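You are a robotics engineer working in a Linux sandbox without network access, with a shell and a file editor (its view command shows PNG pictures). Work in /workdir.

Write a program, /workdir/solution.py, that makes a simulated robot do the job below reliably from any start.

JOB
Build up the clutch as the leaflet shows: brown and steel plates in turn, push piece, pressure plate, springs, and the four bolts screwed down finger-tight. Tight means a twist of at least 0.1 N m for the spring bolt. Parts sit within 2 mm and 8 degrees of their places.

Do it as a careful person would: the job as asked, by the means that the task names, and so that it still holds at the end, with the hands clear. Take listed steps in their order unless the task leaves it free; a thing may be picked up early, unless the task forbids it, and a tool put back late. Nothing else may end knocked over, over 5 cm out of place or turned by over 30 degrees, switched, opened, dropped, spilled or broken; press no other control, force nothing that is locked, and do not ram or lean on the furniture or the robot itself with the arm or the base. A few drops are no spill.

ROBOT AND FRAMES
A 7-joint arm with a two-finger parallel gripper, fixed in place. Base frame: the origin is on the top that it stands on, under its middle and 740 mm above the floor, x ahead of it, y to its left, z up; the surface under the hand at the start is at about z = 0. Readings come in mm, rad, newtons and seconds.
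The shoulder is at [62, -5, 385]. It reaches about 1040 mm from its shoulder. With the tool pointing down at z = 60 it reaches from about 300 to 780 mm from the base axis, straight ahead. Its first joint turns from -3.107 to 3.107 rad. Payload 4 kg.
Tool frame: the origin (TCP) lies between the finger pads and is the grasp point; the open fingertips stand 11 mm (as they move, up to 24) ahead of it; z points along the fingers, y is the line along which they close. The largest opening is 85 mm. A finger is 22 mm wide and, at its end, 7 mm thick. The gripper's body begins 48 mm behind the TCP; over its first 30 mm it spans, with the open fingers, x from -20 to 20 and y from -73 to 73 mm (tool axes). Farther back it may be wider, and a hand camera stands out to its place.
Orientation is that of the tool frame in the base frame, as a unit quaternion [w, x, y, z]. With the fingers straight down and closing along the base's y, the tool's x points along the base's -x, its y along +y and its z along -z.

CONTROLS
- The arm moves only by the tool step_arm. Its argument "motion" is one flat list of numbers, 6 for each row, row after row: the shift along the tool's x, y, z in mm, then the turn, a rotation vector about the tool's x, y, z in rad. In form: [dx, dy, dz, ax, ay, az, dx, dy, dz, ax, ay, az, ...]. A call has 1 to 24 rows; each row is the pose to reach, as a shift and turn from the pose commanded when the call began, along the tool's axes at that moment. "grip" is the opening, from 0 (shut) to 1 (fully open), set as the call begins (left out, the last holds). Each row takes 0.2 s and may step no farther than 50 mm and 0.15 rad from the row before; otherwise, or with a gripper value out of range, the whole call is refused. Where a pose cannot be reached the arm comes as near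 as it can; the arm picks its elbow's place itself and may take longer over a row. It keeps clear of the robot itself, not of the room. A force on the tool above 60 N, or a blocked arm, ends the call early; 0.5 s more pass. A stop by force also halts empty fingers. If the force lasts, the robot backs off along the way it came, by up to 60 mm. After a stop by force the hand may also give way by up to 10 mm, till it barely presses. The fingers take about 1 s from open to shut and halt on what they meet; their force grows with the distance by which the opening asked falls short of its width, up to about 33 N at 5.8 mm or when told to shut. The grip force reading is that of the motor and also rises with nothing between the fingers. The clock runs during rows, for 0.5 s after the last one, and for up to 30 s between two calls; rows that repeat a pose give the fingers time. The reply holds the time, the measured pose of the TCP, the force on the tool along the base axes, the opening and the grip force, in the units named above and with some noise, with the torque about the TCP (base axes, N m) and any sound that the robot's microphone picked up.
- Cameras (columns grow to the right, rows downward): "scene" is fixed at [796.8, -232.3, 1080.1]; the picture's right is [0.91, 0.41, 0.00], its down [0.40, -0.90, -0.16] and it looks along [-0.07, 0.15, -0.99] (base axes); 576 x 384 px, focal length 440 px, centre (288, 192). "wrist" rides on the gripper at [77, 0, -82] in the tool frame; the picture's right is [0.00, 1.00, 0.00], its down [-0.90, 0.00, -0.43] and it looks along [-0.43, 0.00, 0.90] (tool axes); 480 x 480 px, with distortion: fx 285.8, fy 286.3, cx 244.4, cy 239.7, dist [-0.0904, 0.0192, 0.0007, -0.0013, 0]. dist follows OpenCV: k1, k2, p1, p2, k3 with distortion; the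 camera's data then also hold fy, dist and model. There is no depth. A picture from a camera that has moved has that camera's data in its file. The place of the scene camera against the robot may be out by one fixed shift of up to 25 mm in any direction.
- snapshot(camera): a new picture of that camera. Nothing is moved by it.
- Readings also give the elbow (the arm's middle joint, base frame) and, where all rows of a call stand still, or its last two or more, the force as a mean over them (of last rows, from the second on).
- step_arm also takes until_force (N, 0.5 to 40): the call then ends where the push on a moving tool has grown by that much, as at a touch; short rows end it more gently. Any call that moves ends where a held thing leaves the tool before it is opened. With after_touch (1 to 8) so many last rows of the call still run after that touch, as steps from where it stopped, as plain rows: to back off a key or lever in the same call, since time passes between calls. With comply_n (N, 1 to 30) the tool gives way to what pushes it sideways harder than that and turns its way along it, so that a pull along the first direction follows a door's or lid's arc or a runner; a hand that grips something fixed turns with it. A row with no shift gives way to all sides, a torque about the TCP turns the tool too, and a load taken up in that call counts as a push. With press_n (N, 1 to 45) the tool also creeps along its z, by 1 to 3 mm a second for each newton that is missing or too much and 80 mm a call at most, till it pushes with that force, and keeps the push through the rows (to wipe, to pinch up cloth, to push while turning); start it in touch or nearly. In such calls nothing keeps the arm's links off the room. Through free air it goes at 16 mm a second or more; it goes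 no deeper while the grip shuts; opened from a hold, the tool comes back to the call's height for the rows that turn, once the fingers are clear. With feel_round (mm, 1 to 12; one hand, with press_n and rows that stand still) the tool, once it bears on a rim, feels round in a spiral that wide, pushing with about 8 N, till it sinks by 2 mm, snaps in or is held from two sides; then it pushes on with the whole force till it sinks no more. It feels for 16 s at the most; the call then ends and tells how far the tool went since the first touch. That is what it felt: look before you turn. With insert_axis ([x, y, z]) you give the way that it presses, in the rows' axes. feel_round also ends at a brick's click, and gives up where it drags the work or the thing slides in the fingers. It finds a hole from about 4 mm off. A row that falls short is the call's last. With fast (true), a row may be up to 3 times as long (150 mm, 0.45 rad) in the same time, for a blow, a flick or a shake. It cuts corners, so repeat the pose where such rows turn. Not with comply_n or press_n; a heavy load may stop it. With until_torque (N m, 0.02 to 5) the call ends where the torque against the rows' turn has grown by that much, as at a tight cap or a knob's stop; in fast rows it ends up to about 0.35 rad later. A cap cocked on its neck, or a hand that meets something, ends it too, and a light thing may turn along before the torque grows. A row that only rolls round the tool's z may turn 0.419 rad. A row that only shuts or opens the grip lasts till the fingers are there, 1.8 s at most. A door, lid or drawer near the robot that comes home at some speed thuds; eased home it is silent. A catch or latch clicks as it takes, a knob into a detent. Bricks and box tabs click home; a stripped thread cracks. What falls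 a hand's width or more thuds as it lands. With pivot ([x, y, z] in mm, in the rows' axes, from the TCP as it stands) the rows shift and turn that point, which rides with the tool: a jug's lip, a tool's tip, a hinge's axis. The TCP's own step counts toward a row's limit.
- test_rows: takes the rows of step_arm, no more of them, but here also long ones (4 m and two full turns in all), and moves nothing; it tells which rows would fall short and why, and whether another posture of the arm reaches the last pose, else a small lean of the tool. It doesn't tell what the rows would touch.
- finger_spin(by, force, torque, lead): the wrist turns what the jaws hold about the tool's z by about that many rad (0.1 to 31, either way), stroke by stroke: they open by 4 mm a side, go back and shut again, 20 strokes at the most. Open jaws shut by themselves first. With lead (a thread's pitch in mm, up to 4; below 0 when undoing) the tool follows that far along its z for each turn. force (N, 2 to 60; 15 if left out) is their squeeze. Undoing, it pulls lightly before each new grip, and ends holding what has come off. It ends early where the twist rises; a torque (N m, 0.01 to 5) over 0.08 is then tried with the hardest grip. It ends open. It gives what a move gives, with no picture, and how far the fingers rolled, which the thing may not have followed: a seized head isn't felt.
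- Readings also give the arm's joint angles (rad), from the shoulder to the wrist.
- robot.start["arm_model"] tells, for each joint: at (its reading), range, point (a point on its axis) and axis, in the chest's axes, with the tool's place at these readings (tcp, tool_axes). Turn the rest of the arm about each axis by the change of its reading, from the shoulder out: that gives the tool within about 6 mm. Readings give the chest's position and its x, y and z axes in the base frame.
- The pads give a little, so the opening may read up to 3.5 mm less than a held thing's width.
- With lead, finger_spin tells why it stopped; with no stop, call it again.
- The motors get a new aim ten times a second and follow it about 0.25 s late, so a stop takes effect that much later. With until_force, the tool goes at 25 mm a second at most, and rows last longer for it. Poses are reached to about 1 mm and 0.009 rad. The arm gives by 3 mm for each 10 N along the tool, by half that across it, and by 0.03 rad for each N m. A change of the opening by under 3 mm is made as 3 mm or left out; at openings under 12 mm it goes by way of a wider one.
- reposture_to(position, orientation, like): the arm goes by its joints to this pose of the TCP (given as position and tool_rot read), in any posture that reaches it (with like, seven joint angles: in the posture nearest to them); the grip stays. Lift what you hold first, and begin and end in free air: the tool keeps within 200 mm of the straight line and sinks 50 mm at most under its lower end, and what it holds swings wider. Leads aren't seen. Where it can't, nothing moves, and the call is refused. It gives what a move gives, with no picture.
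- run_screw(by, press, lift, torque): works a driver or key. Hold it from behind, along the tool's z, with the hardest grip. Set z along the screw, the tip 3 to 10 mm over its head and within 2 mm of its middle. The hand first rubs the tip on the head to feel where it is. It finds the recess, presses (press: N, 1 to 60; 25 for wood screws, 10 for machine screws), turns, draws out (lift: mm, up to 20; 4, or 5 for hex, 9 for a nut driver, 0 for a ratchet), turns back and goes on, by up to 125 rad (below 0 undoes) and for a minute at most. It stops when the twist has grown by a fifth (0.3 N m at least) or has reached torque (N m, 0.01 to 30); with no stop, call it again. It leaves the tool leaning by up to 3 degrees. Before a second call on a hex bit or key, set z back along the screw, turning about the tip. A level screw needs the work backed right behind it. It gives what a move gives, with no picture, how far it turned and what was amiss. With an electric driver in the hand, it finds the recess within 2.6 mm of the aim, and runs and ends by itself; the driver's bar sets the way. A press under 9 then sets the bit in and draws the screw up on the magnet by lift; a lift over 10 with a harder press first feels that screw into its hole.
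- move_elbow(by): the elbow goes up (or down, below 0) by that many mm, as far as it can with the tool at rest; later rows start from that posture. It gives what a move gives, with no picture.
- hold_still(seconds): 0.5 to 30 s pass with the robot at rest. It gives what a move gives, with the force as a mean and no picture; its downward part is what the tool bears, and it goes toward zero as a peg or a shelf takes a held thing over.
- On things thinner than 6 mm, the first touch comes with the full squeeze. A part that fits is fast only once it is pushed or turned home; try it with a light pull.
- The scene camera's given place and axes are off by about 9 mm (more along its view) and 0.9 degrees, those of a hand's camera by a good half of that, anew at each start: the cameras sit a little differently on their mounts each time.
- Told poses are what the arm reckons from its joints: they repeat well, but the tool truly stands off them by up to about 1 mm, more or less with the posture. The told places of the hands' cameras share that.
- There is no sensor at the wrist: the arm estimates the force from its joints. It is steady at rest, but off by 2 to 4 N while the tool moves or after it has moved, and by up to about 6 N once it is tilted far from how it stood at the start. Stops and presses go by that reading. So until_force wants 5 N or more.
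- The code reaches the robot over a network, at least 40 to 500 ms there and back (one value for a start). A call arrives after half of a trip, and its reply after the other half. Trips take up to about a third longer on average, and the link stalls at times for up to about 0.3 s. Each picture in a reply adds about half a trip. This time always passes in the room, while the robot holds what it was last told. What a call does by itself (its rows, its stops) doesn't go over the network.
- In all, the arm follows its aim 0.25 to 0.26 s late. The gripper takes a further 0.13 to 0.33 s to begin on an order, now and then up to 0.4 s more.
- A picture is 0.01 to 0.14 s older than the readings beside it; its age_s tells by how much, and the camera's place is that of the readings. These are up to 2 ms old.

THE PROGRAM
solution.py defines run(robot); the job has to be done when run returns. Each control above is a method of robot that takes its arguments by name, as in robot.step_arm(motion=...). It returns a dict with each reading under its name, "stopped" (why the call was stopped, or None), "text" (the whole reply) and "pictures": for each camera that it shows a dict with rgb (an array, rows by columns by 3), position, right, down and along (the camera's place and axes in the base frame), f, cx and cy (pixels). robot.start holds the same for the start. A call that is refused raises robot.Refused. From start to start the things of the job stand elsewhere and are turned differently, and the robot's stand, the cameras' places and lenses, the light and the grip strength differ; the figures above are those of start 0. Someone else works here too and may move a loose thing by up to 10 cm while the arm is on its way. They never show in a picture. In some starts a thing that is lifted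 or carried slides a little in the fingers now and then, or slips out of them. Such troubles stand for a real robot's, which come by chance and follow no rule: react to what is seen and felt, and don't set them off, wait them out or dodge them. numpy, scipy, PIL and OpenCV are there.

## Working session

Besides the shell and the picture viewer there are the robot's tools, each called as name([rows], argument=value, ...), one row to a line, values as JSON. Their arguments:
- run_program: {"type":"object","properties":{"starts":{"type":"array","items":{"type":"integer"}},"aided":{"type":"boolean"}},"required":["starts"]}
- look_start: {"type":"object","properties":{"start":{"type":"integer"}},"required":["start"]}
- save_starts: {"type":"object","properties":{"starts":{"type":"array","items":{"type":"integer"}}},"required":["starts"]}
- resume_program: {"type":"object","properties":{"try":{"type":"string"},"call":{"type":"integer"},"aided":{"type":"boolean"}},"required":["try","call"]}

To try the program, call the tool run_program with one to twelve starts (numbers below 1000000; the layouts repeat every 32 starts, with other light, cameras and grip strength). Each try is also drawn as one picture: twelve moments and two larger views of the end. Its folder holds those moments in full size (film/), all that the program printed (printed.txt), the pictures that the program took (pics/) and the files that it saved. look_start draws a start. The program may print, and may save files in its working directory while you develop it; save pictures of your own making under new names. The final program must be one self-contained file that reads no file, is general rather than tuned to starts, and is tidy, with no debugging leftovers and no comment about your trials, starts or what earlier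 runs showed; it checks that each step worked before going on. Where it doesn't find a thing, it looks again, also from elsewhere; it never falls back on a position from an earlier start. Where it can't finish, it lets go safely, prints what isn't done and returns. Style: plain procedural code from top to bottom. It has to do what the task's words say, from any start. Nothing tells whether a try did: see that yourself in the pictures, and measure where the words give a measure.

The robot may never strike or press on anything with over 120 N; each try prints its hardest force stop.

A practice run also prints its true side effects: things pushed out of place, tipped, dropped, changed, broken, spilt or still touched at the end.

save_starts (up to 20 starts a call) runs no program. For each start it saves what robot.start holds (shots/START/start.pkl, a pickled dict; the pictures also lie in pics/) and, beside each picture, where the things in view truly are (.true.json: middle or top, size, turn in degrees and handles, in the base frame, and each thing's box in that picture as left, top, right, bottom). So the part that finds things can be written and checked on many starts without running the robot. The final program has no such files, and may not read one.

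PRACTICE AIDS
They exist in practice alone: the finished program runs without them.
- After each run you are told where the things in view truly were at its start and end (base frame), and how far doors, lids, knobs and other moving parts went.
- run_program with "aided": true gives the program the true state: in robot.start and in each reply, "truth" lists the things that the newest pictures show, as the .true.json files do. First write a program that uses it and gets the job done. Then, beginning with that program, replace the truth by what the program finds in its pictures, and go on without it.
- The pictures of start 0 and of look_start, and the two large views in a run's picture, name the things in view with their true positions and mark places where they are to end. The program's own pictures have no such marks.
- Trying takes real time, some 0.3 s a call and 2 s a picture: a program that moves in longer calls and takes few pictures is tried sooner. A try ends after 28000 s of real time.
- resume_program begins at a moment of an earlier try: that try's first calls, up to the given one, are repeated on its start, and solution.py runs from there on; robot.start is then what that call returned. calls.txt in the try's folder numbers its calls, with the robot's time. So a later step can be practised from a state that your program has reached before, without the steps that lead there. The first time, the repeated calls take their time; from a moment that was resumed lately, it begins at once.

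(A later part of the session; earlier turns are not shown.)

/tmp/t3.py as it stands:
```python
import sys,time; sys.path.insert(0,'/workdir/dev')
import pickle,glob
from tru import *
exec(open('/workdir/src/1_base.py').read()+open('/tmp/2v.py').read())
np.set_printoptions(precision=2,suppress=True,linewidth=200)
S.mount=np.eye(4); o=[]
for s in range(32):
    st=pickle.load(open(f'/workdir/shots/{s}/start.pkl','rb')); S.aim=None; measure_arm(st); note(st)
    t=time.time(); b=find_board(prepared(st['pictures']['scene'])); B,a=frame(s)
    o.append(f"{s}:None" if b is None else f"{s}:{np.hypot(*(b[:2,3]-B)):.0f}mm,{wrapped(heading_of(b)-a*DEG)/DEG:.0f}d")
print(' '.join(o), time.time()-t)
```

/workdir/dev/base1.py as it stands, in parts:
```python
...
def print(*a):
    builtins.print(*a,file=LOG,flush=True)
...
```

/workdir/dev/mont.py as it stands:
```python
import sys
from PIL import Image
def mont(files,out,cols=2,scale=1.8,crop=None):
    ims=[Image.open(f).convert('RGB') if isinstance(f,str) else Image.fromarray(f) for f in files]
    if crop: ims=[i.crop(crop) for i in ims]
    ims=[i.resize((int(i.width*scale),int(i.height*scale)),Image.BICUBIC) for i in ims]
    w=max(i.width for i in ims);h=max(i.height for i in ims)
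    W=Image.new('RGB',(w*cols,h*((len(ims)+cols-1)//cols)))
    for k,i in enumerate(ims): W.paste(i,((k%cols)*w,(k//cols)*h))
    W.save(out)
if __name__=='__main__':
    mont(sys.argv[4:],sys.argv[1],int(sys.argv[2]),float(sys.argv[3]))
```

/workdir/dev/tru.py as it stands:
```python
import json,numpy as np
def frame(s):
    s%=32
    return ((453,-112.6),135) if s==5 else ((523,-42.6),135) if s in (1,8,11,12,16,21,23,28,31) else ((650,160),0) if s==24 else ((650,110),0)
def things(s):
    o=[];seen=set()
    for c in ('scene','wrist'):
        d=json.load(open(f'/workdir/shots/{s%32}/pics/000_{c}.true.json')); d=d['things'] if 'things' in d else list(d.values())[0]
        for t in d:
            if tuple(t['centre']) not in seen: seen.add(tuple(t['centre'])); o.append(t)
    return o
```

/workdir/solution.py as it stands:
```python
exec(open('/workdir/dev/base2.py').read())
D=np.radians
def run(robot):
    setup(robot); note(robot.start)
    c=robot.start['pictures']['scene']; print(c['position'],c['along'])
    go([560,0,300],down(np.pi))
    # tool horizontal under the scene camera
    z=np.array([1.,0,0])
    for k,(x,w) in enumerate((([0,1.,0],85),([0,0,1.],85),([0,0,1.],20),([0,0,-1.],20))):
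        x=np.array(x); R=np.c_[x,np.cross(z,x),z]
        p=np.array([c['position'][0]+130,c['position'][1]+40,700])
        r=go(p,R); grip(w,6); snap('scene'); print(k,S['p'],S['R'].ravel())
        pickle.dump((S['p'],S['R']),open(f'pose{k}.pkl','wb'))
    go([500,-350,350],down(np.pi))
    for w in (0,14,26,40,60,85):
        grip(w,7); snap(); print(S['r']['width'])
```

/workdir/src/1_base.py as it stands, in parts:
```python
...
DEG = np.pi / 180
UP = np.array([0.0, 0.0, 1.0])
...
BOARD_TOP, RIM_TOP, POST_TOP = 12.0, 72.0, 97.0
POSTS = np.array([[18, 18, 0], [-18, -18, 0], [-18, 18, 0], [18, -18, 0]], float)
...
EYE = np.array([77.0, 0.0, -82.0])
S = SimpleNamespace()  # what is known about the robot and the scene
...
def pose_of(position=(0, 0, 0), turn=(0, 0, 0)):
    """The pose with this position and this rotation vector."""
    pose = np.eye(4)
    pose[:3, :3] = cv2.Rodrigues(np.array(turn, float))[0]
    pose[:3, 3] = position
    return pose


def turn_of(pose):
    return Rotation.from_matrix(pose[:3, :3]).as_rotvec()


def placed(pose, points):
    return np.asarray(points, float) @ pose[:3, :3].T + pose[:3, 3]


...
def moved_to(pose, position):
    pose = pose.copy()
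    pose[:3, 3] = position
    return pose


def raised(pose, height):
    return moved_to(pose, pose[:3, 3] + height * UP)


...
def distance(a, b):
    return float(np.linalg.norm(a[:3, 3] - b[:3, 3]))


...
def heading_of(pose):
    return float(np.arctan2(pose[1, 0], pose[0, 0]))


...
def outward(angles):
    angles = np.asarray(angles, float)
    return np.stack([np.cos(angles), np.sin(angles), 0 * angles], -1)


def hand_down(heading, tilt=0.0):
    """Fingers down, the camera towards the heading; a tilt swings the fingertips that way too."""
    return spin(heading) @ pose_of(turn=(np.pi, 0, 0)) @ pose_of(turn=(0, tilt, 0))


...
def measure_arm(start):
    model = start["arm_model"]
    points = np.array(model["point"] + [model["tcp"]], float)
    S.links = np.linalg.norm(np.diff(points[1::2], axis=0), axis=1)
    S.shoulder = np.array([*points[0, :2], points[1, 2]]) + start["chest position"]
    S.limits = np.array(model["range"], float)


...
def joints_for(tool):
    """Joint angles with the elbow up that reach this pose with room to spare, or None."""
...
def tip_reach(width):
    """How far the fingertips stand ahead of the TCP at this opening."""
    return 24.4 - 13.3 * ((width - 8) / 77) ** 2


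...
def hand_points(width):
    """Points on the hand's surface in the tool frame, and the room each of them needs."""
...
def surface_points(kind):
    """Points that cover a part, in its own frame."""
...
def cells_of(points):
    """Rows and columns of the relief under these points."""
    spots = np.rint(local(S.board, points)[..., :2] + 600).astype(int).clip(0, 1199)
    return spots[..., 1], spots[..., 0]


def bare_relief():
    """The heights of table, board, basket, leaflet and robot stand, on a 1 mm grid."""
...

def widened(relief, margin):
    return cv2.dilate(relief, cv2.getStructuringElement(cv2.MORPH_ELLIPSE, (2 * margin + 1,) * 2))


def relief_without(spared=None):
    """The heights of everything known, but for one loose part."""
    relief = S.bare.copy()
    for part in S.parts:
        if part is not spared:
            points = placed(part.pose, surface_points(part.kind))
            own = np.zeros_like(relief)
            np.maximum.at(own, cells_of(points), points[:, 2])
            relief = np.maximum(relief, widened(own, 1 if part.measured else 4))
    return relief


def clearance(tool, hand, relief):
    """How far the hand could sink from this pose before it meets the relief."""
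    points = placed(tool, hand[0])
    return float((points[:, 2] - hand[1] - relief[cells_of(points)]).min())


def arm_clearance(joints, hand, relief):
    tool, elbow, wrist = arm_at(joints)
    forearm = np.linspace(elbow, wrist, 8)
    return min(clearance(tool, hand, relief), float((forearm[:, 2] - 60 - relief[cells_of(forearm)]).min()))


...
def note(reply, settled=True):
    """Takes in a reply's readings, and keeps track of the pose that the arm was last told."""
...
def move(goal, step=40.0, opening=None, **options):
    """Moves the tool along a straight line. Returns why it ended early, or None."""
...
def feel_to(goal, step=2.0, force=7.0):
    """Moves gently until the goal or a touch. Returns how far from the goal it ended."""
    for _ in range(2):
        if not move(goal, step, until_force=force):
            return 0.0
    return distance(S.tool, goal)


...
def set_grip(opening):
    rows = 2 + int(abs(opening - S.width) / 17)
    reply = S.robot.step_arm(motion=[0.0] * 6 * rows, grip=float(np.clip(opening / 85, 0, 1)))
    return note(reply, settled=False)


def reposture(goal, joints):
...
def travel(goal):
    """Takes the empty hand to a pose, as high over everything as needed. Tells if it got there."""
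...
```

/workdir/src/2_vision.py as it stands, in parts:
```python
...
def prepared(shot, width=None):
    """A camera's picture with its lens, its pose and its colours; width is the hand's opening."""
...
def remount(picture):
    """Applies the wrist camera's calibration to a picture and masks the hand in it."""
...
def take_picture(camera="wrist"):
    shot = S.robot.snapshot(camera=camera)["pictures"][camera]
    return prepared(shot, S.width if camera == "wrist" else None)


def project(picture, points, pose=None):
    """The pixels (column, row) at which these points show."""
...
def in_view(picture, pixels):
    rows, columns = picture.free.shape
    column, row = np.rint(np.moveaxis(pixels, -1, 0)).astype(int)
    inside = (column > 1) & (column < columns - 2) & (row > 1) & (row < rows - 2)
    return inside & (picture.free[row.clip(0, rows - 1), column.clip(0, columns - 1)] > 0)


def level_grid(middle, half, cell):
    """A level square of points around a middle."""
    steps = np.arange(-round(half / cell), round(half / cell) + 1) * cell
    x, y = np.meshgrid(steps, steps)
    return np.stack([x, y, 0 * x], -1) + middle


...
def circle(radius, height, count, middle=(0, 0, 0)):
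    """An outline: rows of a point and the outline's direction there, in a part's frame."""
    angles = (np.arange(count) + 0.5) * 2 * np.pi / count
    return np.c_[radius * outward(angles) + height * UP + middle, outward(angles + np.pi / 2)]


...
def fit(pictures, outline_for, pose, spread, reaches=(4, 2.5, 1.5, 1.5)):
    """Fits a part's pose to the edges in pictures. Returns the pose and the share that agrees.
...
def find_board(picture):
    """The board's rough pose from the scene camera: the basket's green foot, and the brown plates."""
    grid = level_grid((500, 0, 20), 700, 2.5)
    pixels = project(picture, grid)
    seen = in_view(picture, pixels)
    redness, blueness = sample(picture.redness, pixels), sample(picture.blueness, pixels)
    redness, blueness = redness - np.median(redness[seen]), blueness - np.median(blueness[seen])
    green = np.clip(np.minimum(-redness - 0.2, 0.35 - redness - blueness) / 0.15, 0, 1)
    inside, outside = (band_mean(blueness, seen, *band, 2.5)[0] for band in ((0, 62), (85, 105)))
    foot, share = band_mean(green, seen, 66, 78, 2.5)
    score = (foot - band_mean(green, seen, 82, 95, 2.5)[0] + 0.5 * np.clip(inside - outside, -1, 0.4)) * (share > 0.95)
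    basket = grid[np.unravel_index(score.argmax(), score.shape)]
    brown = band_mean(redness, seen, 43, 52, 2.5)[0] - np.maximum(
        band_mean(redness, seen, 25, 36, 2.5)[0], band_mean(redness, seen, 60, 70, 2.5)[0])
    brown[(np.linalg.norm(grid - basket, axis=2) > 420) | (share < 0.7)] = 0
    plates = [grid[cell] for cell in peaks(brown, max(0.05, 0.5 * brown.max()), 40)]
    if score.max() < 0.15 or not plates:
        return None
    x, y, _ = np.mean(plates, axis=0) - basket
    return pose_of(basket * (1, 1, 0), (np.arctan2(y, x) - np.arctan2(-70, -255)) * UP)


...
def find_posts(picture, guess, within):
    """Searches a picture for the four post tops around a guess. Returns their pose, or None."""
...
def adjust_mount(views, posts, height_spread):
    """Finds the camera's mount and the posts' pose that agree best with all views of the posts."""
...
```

```bash
cd /workdir; sed -i 's/np.minimum(-redness - 0.2, 0.35 - redness - blueness) \/ 0.15/np.minimum(-redness - 0.1, 0.06 - redness - blueness) \/ 0.08/' src/2_vision.py
sed 's/    if score.max() < 0.15 or not plates:/    print("%.2f"%score.max(),"%.2f"%score[np.linalg.norm(grid-basket,axis=2)>60].max(),len(plates),end=" | ")\n&/' src/2_vision.py > /tmp/2v.py; python3 /tmp/t3.py
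```

```text
0.45 0.10 3 | 0.49 0.16 4 | 0.50 0.11 3 | 0.39 0.11 4 | 0.40 0.11 4 | 0.41 0.11 4 | 0.38 0.16 4 | 0.43 0.14 4 | 0.44 0.14 4 | 0.47 0.11 3 | 0.41 0.11 4 | 0.46 0.11 4 | 0.41 0.17 4 | 0.40 0.11 4 | 0.44 0.11 3 | 0.48 0.16 4 | 0.32 0.10 4 | 0.40 0.18 4 | 0.48 0.14 4 | 0.38 0.11 4 | 0.36 0.12 4 | 0.47 0.16 4 | 0.41 0.10 4 | 0.49 0.13 4 | 0.40 0.13 2 | 0.45 0.11 4 | 0.35 0.12 3 | 0.47 0.15 4 | 0.49 0.16 4 | 0.40 0.14 4 | 0.50 0.13 4 | 0.47 0.15 4 | 0:10mm,-4d 1:19mm,1d 2:20mm,-4d 3:2mm,0d 4:13mm,0d 5:33mm,1d 6:19mm,0d 7:25mm,0d 8:5mm,1d 9:18mm,-4d 10:25mm,1d 11:21mm,0d 12:10mm,1d 13:23mm,-0d 14:22mm,-6d 15:21mm,-0d 16:16mm,0d 17:48mm,-0d 18:27mm,-1d 19:28mm,1d 20:15mm,0d 21:8mm,0d 22:18mm,-1d 23:28mm,-1d 24:31mm,15d 25:23mm,-0d 26:18mm,-4d 27:21mm,-0d 28:25mm,-1d 29:23mm,0d 30:30mm,-1d 31:45mm,0d 0.205763578414917
```

```bash
cd /workdir; df -h . | tail -1; python3 - <<'E'
s=open('src/2_vision.py').read()
s=s.replace("score.max() < 0.15 or not plates","score.max() < 0.24 or not plates")
open('src/2_vision.py','w').write(s)
s=open('src/1_base.py').read()
old=s[s.index("def widened"):s.index("def clearance")]
new='''def widened(relief, margin):
    shape = cv2.MORPH_ELLIPSE if margin < 6 else cv2.MORPH_RECT
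    return cv2.dilate(relief, cv2.getStructuringElement(shape, (2 * margin + 1,) * 2))


def relief_without(spared=None):
    """The heights of everything known, but for one loose part."""
    exact, rough = np.zeros_like(S.bare), np.zeros_like(S.bare)
    for part in S.parts:
        if part is not spared:
            points = placed(part.pose, surface_points(part.kind))
            np.maximum.at(exact if part.measured else rough, cells_of(points), points[:, 2])
    return np.maximum(S.bare, np.maximum(widened(exact, 1), widened(rough, 3)))


'''
s=s.replace(old,new)
open('src/1_base.py','w').write(s)
E
cat > src/3_look.py <<'E'
# ---------------------------------------------------------------- looking

def bearing_of(point):
    """The direction from the shoulder to a point, seen from above."""
    return float(np.arctan2(point[1] - S.shoulder[1], point[0] - S.shoulder[0]))


def eye_on(target, tool, away, back, aside=0.0):
    """The tool shifted so that its camera sees the target at this distance and these angles."""
    sight = np.array([-np.tan(back), np.tan(aside), 1.0])
    return moved_to(tool, target - tool[:3, :3] @ (EYE + away * sight / np.linalg.norm(sight)))


def look_at(target, away, asides=(0.0,), turn=0.0):
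    """Pictures of a place, one for each sideways angle; turn asks for a view from another side."""
    relief, hand = widened(relief_without(), 6), hand_points(S.width)
    options = []
    for heading, tilt in product(np.arange(-120, 121, 30) * DEG, np.array([-30, -15, 0, 12, 24, 36, 48]) * DEG):
        tools = [eye_on(target, hand_down(bearing_of(target) + heading, tilt), away, 10 * DEG, aside)
                 for aside in asides]
        joints = [joints_for(tool) for tool in tools]
        if any(j is None for j in joints) or min(arm_clearance(j, hand, relief) for j in joints) < 15:
            continue
        sights = np.vstack([np.linspace(target, placed(tool, EYE), 30)[5:] for tool in tools])
        hidden = (sights[:, 2] < S.bare[cells_of(sights)] + 10).any()
        cost = max(map(awkwardness, joints)) + 2 * abs(tilt - 6 * DEG) + abs(heading - turn) * (2 if turn else 0.2)
        options.append((cost + 5 * hidden, tools))
    if not options:
        return []
    tools = min(options, key=lambda option: option[0])[1]
    if distance(tools[-1], S.tool) < distance(tools[0], S.tool):
        tools.reverse()
    if not travel(tools[0]):
        return []
    return [take_picture() for tool in tools if tool is tools[0] or not move(tool)]


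def set_board(posts):
    S.board = raised(posts, -POST_TOP)
    S.bare = bare_relief()


def posts_pose():
    return raised(S.board, POST_TOP)


def locate_basket():
    """Finds the basket with the scene camera and then its posts with the wrist camera."""
    for swing in (0.0, 0.5, -0.5, 0.0):
        if swing:
            goal = moved_to(hand_down(swing), S.shoulder + 450 * outward(swing) + 50 * UP)
            move(moved_to(S.aim, (*S.aim[:2, 3], goal[2, 3])))
            reposture(goal, joints_for(goal))
        S.board = find_board(take_picture("scene"))
        if S.board is None:
            continue
        S.bare = widened(bare_relief(), 50)
        for picture in look_at(posts_pose()[:3, 3], 250, turn=swing):
            posts = find_posts(picture, posts_pose(), 70)
            if posts is not None:
                set_board(posts)
                return
    raise RuntimeError("the basket was not found")


def calibrate():
    """Views the posts with the hand turned all round, and feels their height with a fingertip."""
    middle, views = posts_pose()[:3, 3], []
    for heading, height, aside in ((0, 170, 0), (-130, 170, 0), (-130, 65, 0), (-45, 65, 0), (45, 65, 0),
                                   (130, 65, 0), (130, 170, 0), (0, 100, 75), (0, 100, -75)):
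        tool = hand_down(bearing_of(middle) + heading * DEG)
        tool = moved_to(tool, middle + height * UP) @ pose_of((-abs(aside), aside, 0))
        if joints_for(tool) is not None and travel(tool):
            picture = take_picture()
            seen = find_posts(picture, posts_pose(), 16)
            if seen is not None:
                views.append((picture, seen))
    if len(views) < 5:
        raise RuntimeError("the posts were not seen well enough to calibrate the camera")
    posts = adjust_mount(views, moved_to(posts_pose(), (*middle[:2], POST_TOP)), 3.0)
    set_board(posts)
    set_grip(0)
    touch = moved_to(hand_down(bearing_of(middle)), placed(posts, POSTS[0]) + tip_reach(0) * UP)
    travel(raised(touch, 30))
    move(raised(touch, 10))
    if not feel_to(raised(touch, -10), 1.5):
        raise RuntimeError("the posts are not where they were seen")
    posts[2, 3] = S.tool[2, 3] - tip_reach(0)
    move(raised(touch, 40))
    set_grip(85)
    for picture, seen in views:
        remount(picture)
        seen[:] = fit([picture], post_outline, posts, (2, 2, 2, 0, 0, 0.03), (3, 1.5, 1.5))[0]
    set_board(adjust_mount(views, posts, 0.05))
    S.views = views


def overview():
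    """Pictures from high up that together show the whole board and the table before it."""
    pictures = []
    for x, y in product((0, -165, -330, 165, 330), (-190, -20)):
        patch = placed(S.board, level_grid((x, y, 20), 85, 17).reshape(-1, 3))
        covered = np.zeros(len(patch), bool)
        for picture in pictures:
            sight = picture.pose[:3, 3] - patch
            covered |= in_view(picture, project(picture, patch)) & (np.hypot(*sight[:, :2].T) < 0.8 * sight[:, 2])
        if covered.mean() < 0.95:
            pictures += look_at(placed(S.board, (x, y, 20)), 310)
    return pictures


def begin(robot):
    S.robot, S.aim, S.mount, S.parts = robot, None, np.eye(4), []
    measure_arm(robot.start)
    note(robot.start)


E
cat > dev/rec.py <<'E'


# ======================= dev recorder
import pickle as _pk, time as _time, os as _os, builtins as _bi, traceback as _tb, sys as _sys
np.set_printoptions(precision=2,suppress=True,linewidth=200)
_LOG=open('log.txt','a'); _CALLS=open('rec.txt','a'); _N=[0,0,0.0]
START=int(_os.getcwd().split('start')[-1]) if 'start' in _os.getcwd() else -1
def log(*a): _bi.print(f'[{_N[0]} {_N[2]:.0f}s p{_N[1]}]',*a,file=_LOG,flush=True)
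_SKIP=('time_s','position','tool_rot','force','ft_torque','width','finger_force','joint angles','elbow','chest position','chest axes',"joints allow a turn about the tool's z of",'mean force')
class _Rec:
    def __init__(s,r):
        s.r=r; s.Refused=r.Refused; s.start=dict(r.start)
        if 'arm_model' not in s.start: s.start['arm_model']=_pk.load(open('/workdir/shots/0/start.pkl','rb'))['arm_model']
    def __getattr__(s,name):
        def call(**k):
            fs=[]; f=_sys._getframe(1)
            while f and f.f_code.co_name!='run': fs.append(f.f_code.co_name); f=f.f_back
            who='<'.join(fs[:4])
            try: r=getattr(s.r,name)(**k)
            except s.Refused as e: log('REFUSED',name,who,str(e)[:200]); raise
            _N[0]+=1
            if name=='snapshot':
                p=dict(r['pictures'][k['camera']]); p['png']=cv2.imencode('.png',p.pop('rgb'))[1]
                _pk.dump(dict(shot=p,tool=S.tool,width=S.width if k['camera']=='wrist' else None,mount=S.mount,board=getattr(S,'board',None),wood=getattr(S,'wood',None),truth=r.get('truth'),who=who,call=_N[0]),open(f'p{_N[1]:03d}.pkl','wb'))
                S.truth=r.get('truth'); _bi.print(_N[0],'pic',_N[1],who,file=_CALLS,flush=True); _N[1]+=1
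            elif 'position' in r:
                _N[2]=r['time_s']; ex=[l[:110] for l in r['text'].split('\n') if l.split(':')[0] not in _SKIP]
                o={a:b for a,b in k.items() if a not in('motion','position','orientation','like')}
                _bi.print(_N[0],r['time_s'],name,who,o,np.array(r['position']),'w',r['width'],'F',r['force'],'q',np.array(r['joint angles']),ex,file=_CALLS,flush=True)
                if r['stopped'] and 'until_force' not in k and name!='finger_spin': log('STOP',name,who,r['stopped'][:90],np.array(r['position']))
            return r
        return call
_run=run
def run(robot):
    t=_time.process_time()
    try: _run(_Rec(robot))
    except Exception: log(_tb.format_exc())
    log('cpu',round(_time.process_time()-t))
E
cat > dev/build.sh <<'E'
#!/bin/bash
# usage: build.sh [extra.py]   (dev build with the recorder)
cd /workdir; cat src/[0-9]_*.py $1 dev/rec.py > solution.py; python3 -m py_compile solution.py
E
chmod +x dev/build.sh
cat > dev/x_collect.py <<'E'
def run(robot):
    begin(robot); locate_basket(); log('basket',S.board[:3,3],heading_of(S.board)/DEG)
    calibrate(); log('cal',S.board[:3,3],heading_of(S.board)/DEG,'mount',S.mount[:3,3],turn_of(S.mount)*1000,len(S.views))
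    log('resid',np.array([seen[:3,3]-posts_pose()[:3,3] for p,seen in S.views]).ravel())
    things={}
    real=take_picture
    def grab(c='wrist'):
        p=real(c)
        for t in S.truth: things[tuple(t['centre'])]=t
        return p
    globals()['take_picture']=grab
    log('overview',len(overview()))
    for x in (-150,0,130): look_at(placed(S.board,(x,-240,10)),230)
    todo=list(things.values()); pick=lambda n,k:[t for t in todo if n in t['name']][k]
    for t in pick('bolt',slice(9))+pick('push',slice(1))+pick('clutch spring',slice(0,4,3))+pick('pressure',slice(1))+pick('steel',slice(0,3,2))+pick('friction',slice(0,4,3)):
        big='plate' in t['name']; a=(15 if big else 22)*DEG
        n=len(look_at(np.array(t['centre']),215 if big else 165,(-a,a)))
        log('seen',n,t['name'],t['centre'],t['yaw'],t['tilt'])
E
dev/build.sh dev/x_collect.py
```

```text
/dev/vda        252G  2.0G   80G   3% /
```

run_program(starts=[2,5,16], aided=true)

```text
start 2: the program ran to its end; ended at 141 s after 99 calls; force stops 0; side effects: none; picture: runs/014_start2/film.png
truly, at the start (base frame, mm): friction plate middle [470.0, -38.0, 24.0], turned 0.0 degrees; steel clutch plate middle [830.0, -38.0, 23.0], turned 7.0 degrees; friction plate middle [320.0, -38.0, 24.0], turned 14.0 degrees; steel clutch plate middle [980.0, -38.0, 23.0], turned 21.0 degrees; friction plate middle [470.0, 118.0, 24.0], turned 28.0 degrees; steel clutch plate middle [980.0, 118.0, 23.0], turned 35.0 degrees; friction plate middle [320.0, 118.0, 24.0], turned 42.0 degrees; brass push piece middle [577.0, -2.0, 30.0], turned -175.0 degrees; pressure plate middle [830.0, 118.0, 34.0], turned 0.0 degrees; clutch spring middle [585.0, -58.0, 25.0], turned 135.0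 degrees; clutch spring middle [625.0, -42.0, 25.0], turned 50.0 degrees; clutch spring middle [675.0, -42.0, 25.0], turned 100.0 degrees; clutch spring middle [721.0, -64.0, 25.0], turned 63.0 degrees; spring bolt middle [579.0, -147.0, 11.0], turned 173.0 degrees; spring bolt middle [764.0, -137.0, 11.0], turned 161.0 degrees; spring bolt middle [629.0, -94.0, 27.0], turned 3.0 degrees
truly, at the end (base frame, mm): friction plate middle [470.0, -38.0, 24.0], turned 0.0 degrees; steel clutch plate middle [830.0, -38.0, 23.0], turned 7.0 degrees; friction plate middle [320.0, -38.0, 24.0], turned 14.0 degrees; steel clutch plate middle [980.0, -38.0, 23.0], turned 21.0 degrees; friction plate middle [470.0, 118.0, 24.0], turned 28.0 degrees; steel clutch plate middle [980.0, 118.0, 23.0], turned 35.0 degrees; friction plate middle [320.0, 118.0, 24.0], turned 42.0 degrees; brass push piece middle [577.0, -2.0, 30.0], turned -175.0 degrees; pressure plate middle [830.0, 118.0, 34.0], turned 0.0 degrees; clutch spring middle [585.0, -58.0, 25.0], turned 135.0 degrees; clutch spring middle [625.0, -42.0, 25.0], turned 50.0 degrees; clutch spring middle [675.0, -42.0, 25.0], turned 100.0 degrees; clutch spring middle [721.0, -64.0, 25.0], turned 63.0 degrees; spring bolt middle [579.0, -147.0, 11.0], turned 173.0 degrees; spring bolt middle [764.0, -137.0, 11.0], turned 161.0 degrees; spring bolt middle [629.0, -94.0, 27.0], turned 3.0 degrees

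start 5: the program ran to its end; ended at 33 s after 16 calls; force stops 0; side effects: none; picture: runs/014_start5/film.png
truly, at the start (base frame, mm): friction plate middle [685.0, -135.0, 24.0], turned 135.0 degrees; steel clutch plate middle [430.0, 119.0, 23.0], turned 142.0 degrees; friction plate middle [791.0, -242.0, 24.0], turned 149.0 degrees; steel clutch plate middle [324.0, 225.0, 23.0], turned 156.0 degrees; friction plate middle [574.0, -246.0, 24.0], turned 163.0 degrees; steel clutch plate middle [214.0, 115.0, 23.0], turned 170.0 degrees; friction plate middle [680.0, -352.0, 24.0], turned 177.0 degrees; brass push piece middle [530.0, -35.0, 31.0], turned 135.0 degrees; pressure plate middle [320.0, 9.0, 34.0], turned 135.0 degrees; clutch spring middle [613.0, -58.0, 25.0], turned 135.0 degrees; clutch spring middle [564.0, 7.0, 25.0], turned 9.0 degrees; clutch spring middle [530.0, 39.0, 25.0], turned 43.0 degrees; clutch spring middle [357.0, -67.0, 25.0], turned -51.0 degrees; spring bolt middle [646.0, 33.0, 13.0], turned 100.0 degrees; spring bolt middle [592.0, 96.0, 13.0], turned 89.0 degrees; spring bolt middle [537.0, 154.0, 13.0], turned -134.0 degrees
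truly, at the end (base frame, mm): friction plate middle [685.0, -135.0, 24.0], turned 135.0 degrees; steel clutch plate middle [430.0, 119.0, 23.0], turned 142.0 degrees; friction plate middle [791.0, -242.0, 24.0], turned 149.0 degrees; steel clutch plate middle [324.0, 225.0, 23.0], turned 156.0 degrees; friction plate middle [574.0, -246.0, 24.0], turned 163.0 degrees; steel clutch plate middle [214.0, 115.0, 23.0], turned 170.0 degrees; friction plate middle [680.0, -352.0, 24.0], turned 177.0 degrees; brass push piece middle [530.0, -35.0, 31.0], turned 135.0 degrees; pressure plate middle [320.0, 9.0, 34.0], turned 135.0 degrees; clutch spring middle [613.0, -58.0, 25.0], turned 135.0 degrees; clutch spring middle [564.0, 7.0, 25.0], turned 9.0 degrees; clutch spring middle [530.0, 39.0, 25.0], turned 43.0 degrees; clutch spring middle [357.0, -67.0, 25.0], turned -51.0 degrees; spring bolt middle [646.0, 33.0, 13.0], turned 100.0 degrees; spring bolt middle [592.0, 96.0, 13.0], turned 89.0 degrees; spring bolt middle [537.0, 154.0, 13.0], turned -134.0 degrees

start 16: the program ran to its end; ended at 141 s after 99 calls; force stops 0; side effects: none; picture: runs/014_start16/film.png
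truly, at the start (base frame, mm): friction plate middle [755.0, -65.0, 24.0], turned 135.0 degrees; steel clutch plate middle [501.0, 190.0, 23.0], turned 142.0 degrees; friction plate middle [861.0, -171.0, 24.0], turned 149.0 degrees; steel clutch plate middle [395.0, 296.0, 23.0], turned 156.0 degrees; friction plate middle [645.0, -175.0, 24.0], turned 163.0 degrees; steel clutch plate middle [284.0, 185.0, 23.0], turned 170.0 degrees; friction plate middle [751.0, -281.0, 24.0], turned 177.0 degrees; brass push piece middle [637.0, -13.0, 30.0], turned 113.0 degrees; pressure plate middle [390.0, 79.0, 34.0], turned 135.0 degrees; clutch spring middle [684.0, 12.0, 25.0], turned 135.0 degrees; clutch spring middle [648.0, 47.0, 25.0], turned -175.0 degrees; clutch spring middle [581.0, 131.0, 25.0], turned -50.0 degrees; clutch spring middle [538.0, 87.0, 25.0], turned 72.0 degrees; spring bolt middle [760.0, 14.0, 25.0], turned -138.0 degrees; spring bolt middle [593.0, 235.0, 13.0], turned 8.0 degrees; spring bolt middle [672.0, 161.0, 13.0], turned -68.0 degrees
truly, at the end (base frame, mm): friction plate middle [755.0, -65.0, 24.0], turned 135.0 degrees; steel clutch plate middle [501.0, 190.0, 23.0], turned 142.0 degrees; friction plate middle [861.0, -171.0, 24.0], turned 149.0 degrees; steel clutch plate middle [395.0, 296.0, 23.0], turned 156.0 degrees; friction plate middle [645.0, -175.0, 24.0], turned 163.0 degrees; steel clutch plate middle [284.0, 185.0, 23.0], turned 170.0 degrees; friction plate middle [751.0, -281.0, 24.0], turned 177.0 degrees; brass push piece middle [637.0, -13.0, 30.0], turned 113.0 degrees; pressure plate middle [390.0, 79.0, 34.0], turned 135.0 degrees; clutch spring middle [684.0, 12.0, 25.0], turned 135.0 degrees;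 clutch spring middle [648.0, 47.0, 25.0], turned -175.0 degrees; clutch spring middle [581.0, 131.0, 25.0], turned -50.0 degrees; clutch spring middle [538.0, 87.0, 25.0], turned 72.0 degrees; spring bolt middle [760.0, 14.0, 25.0], turned -138.0 degrees; spring bolt middle [593.0, 235.0, 13.0], turned 8.0 degrees; spring bolt middle [672.0, 161.0, 13.0], turned -68.0 degrees
```

```bash
cd /workdir; for d in runs/014_*; do echo $d; grep -v 'seen 2' $d/log.txt | cut -c1-260; done
```

```text
runs/014_start16
[3 9s p2] basket [521.92 -37.52   7.62] 135.73439198053686
[28 63s p11] cal [523.06 -41.94  -0.26] 135.0035917980507 mount [ 2.62 -4.74  8.92] [1.63 6.94 1.27] 9
[28 63s p11] resid [-0.58 -0.1   0.66  0.32  0.25  1.27  0.21  0.09  2.59 -0.04  0.43  2.17 -0.03 -0.25  2.1   0.15 -0.69  1.23 -0.38 -0.29  0.25  0.02  0.3   2.7  -0.07 -0.3   1.77]
[46 85s p20] overview 9
[99 141s p45] cpu 5
runs/014_start2
[3 8s p2] basket [648.08 109.07   2.28] -0.029100424119197398
[28 61s p11] cal [649.15 109.53  -0.06] 0.04373666140480914 mount [ 0.41 -1.5   1.9 ] [ 2.86 -2.26 -0.4 ] 9
[28 61s p11] resid [-0.29 -0.03 -0.28  0.02  0.65  0.15 -0.08 -0.2   0.52 -0.2   0.21  0.2   0.21  0.16  1.34  0.03 -0.21  0.87 -0.06 -0.18 -0.08  0.07  0.03  0.38  0.2  -0.02  0.88]
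[48 84s p21] overview 10
[99 141s p46] cpu 5
runs/014_start5
[16 32s p8] Traceback (most recent call last):
  File "solution.py", line 776, in run
    try: _run(_Rec(robot))
         ~~~~^^^^^^^^^^^^^
  File "solution.py", line 724, in run
    begin(robot); locate_basket(); log('basket',S.board[:3,3],heading_of(S.board)/DEG)
                  ~~~~~~~~~~~~~^^
  File "solution.py", line 668, in locate_basket
    raise RuntimeError("the basket was not found")
RuntimeError: the basket was not found

[16 32s p8] cpu 3
```

```bash
cd /workdir; cut -c1-200 runs/014_start5/rec.txt; cat > dev/off.py <<'E'
import sys,time,pickle,glob,os; sys.path.insert(0,'/workdir/dev')
from tru import *
from mont import mont
for _f in sorted(glob.glob('/workdir/src/[0-9]_*.py')): exec(compile(open(_f).read(),_f,'exec'))
np.set_printoptions(precision=2,suppress=True,linewidth=200)
_st=pickle.load(open('/workdir/shots/0/start.pkl','rb')); S.aim=None; S.parts=[]; S.mount=np.eye(4); measure_arm(_st); note(_st)
def raw(run,n): return pickle.load(open(f'/workdir/runs/{run}/p{n:03d}.pkl','rb'))
def load(run,n,mount=None):
    d=raw(run,n); sh=d['shot']; sh['rgb']=cv2.imdecode(sh['png'],1); S.tool=d['tool']; S.mount=d['mount'] if mount is None else mount
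    if d['board'] is not None: S.board=d['board']
    if d.get('wood') is not None: S.wood=d['wood']
    p=prepared(sh,d['width']); p.rgb=sh['rgb']; p.truth=d['truth']; p.who=d['who']; return p
def count(run): return len(glob.glob(f'/workdir/runs/{run}/p[0-9]*.pkl'))
def drawn(p,items=(),scale=2,around=None,half=60,gamma=1,mask=False):
    im=(255*(p.rgb/255.)**gamma).astype(np.uint8)
    if mask: im[...,2]=np.where(p.free,im[...,2],160)
    im=cv2.resize(im,None,fx=scale,fy=scale,interpolation=cv2.INTER_CUBIC)
    for pts,col in items:
        for u in project(p,pts).reshape(-1,2): cv2.circle(im,tuple(int(round(((x+.5)*scale-.5)*16)) for x in u),14,col,-1,cv2.LINE_AA,4)
    if around is not None:
        u=(project(p,np.array(around,float))*scale).astype(int); h=int(half*scale); im=np.pad(im,((h,h),(h,h),(0,0)))
        u=u.clip(0,im.shape[0]-2*h); im=im[u[1]:u[1]+2*h,u[0]:u[0]+2*h]
    return im
def out(ims,cols): mont(ims,'/workdir/v/a.png',cols,1)
E
python3 - <<'E'
exec(open('/workdir/dev/off.py').read())
out([drawn(load('014_start5',n),scale=1,mask=True) for n in (1,3)]+[drawn(load('014_start16',n),scale=1,mask=True) for n in (1,2,4,9)],3)
E
```

```text
1 pic 0 take_picture<locate_basket
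2 8.9 reposture_to reposture<travel<look_at<locate_basket {} [ 452.9 -111.4  261. ] w 85.1 F [2.4, 0.8, 0.3] q [-0.26  0.41  0.03  1.85 -0.01  0.88  0.01] []
3 pic 1 take_picture<look_at<locate_basket
4 11.7 step_arm move<locate_basket {} [ 452.1 -110.2  434.9] w 85.1 F [1.0, 0.4, -0.1] q [-0.25  0.23  0.04  1.5  -0.01  1.41  0.01] []
5 14.6 reposture_to reposture<locate_basket {} [455.  215.9 434.9] w 85.1 F [1.7, -0.8, 0.7] q [ 0.49  0.34 -0.02  1.36  0.01  1.45 -0.01] []
6 pic 2 take_picture<locate_basket
7 18.7 reposture_to reposture<travel<look_at<locate_basket {} [ 452.  -128.3  260.8] w 85.1 F [1.3, 0.3, 0.3] q [-0.31  0.41  0.02  1.85 -0.02  0.88  0.58] []
8 pic 3 take_picture<look_at<locate_basket
9 21.6 step_arm move<locate_basket {} [ 452.1 -128.2  435. ] w 85.1 F [1.7, 0.2, -0.7] q [-0.3   0.24  0.03  1.49 -0.01  1.41  0.58] []
10 24.3 reposture_to reposture<locate_basket {} [ 455.  -215.4  434.3] w 85.1 F [2.0, 0.8, 0.3] q [-0.5   0.34  0.01  1.36 -0.    1.45  0.01] []
11 pic 4 take_picture<locate_basket
12 27.9 reposture_to reposture<travel<look_at<locate_basket {} [461.7 -95.6 260.7] w 85.1 F [1.7, -0.5, 1.9] q [-0.22  0.42  0.02  1.84 -0.01  0.89 -0.55] []
13 pic 5 take_picture<look_at<locate_basket
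14 pic 6 take_picture<locate_basket
15 32.5 reposture_to reposture<travel<look_at<locate_basket {} [ 452.5 -110.6  261.4] w 85.1 F [1.2, 0.0, 0.4] q [-0.29  0.41 -0.01  1.86  0.01  0.88  0.  ] []
16 pic 7 take_picture<look_at<locate_basket
```

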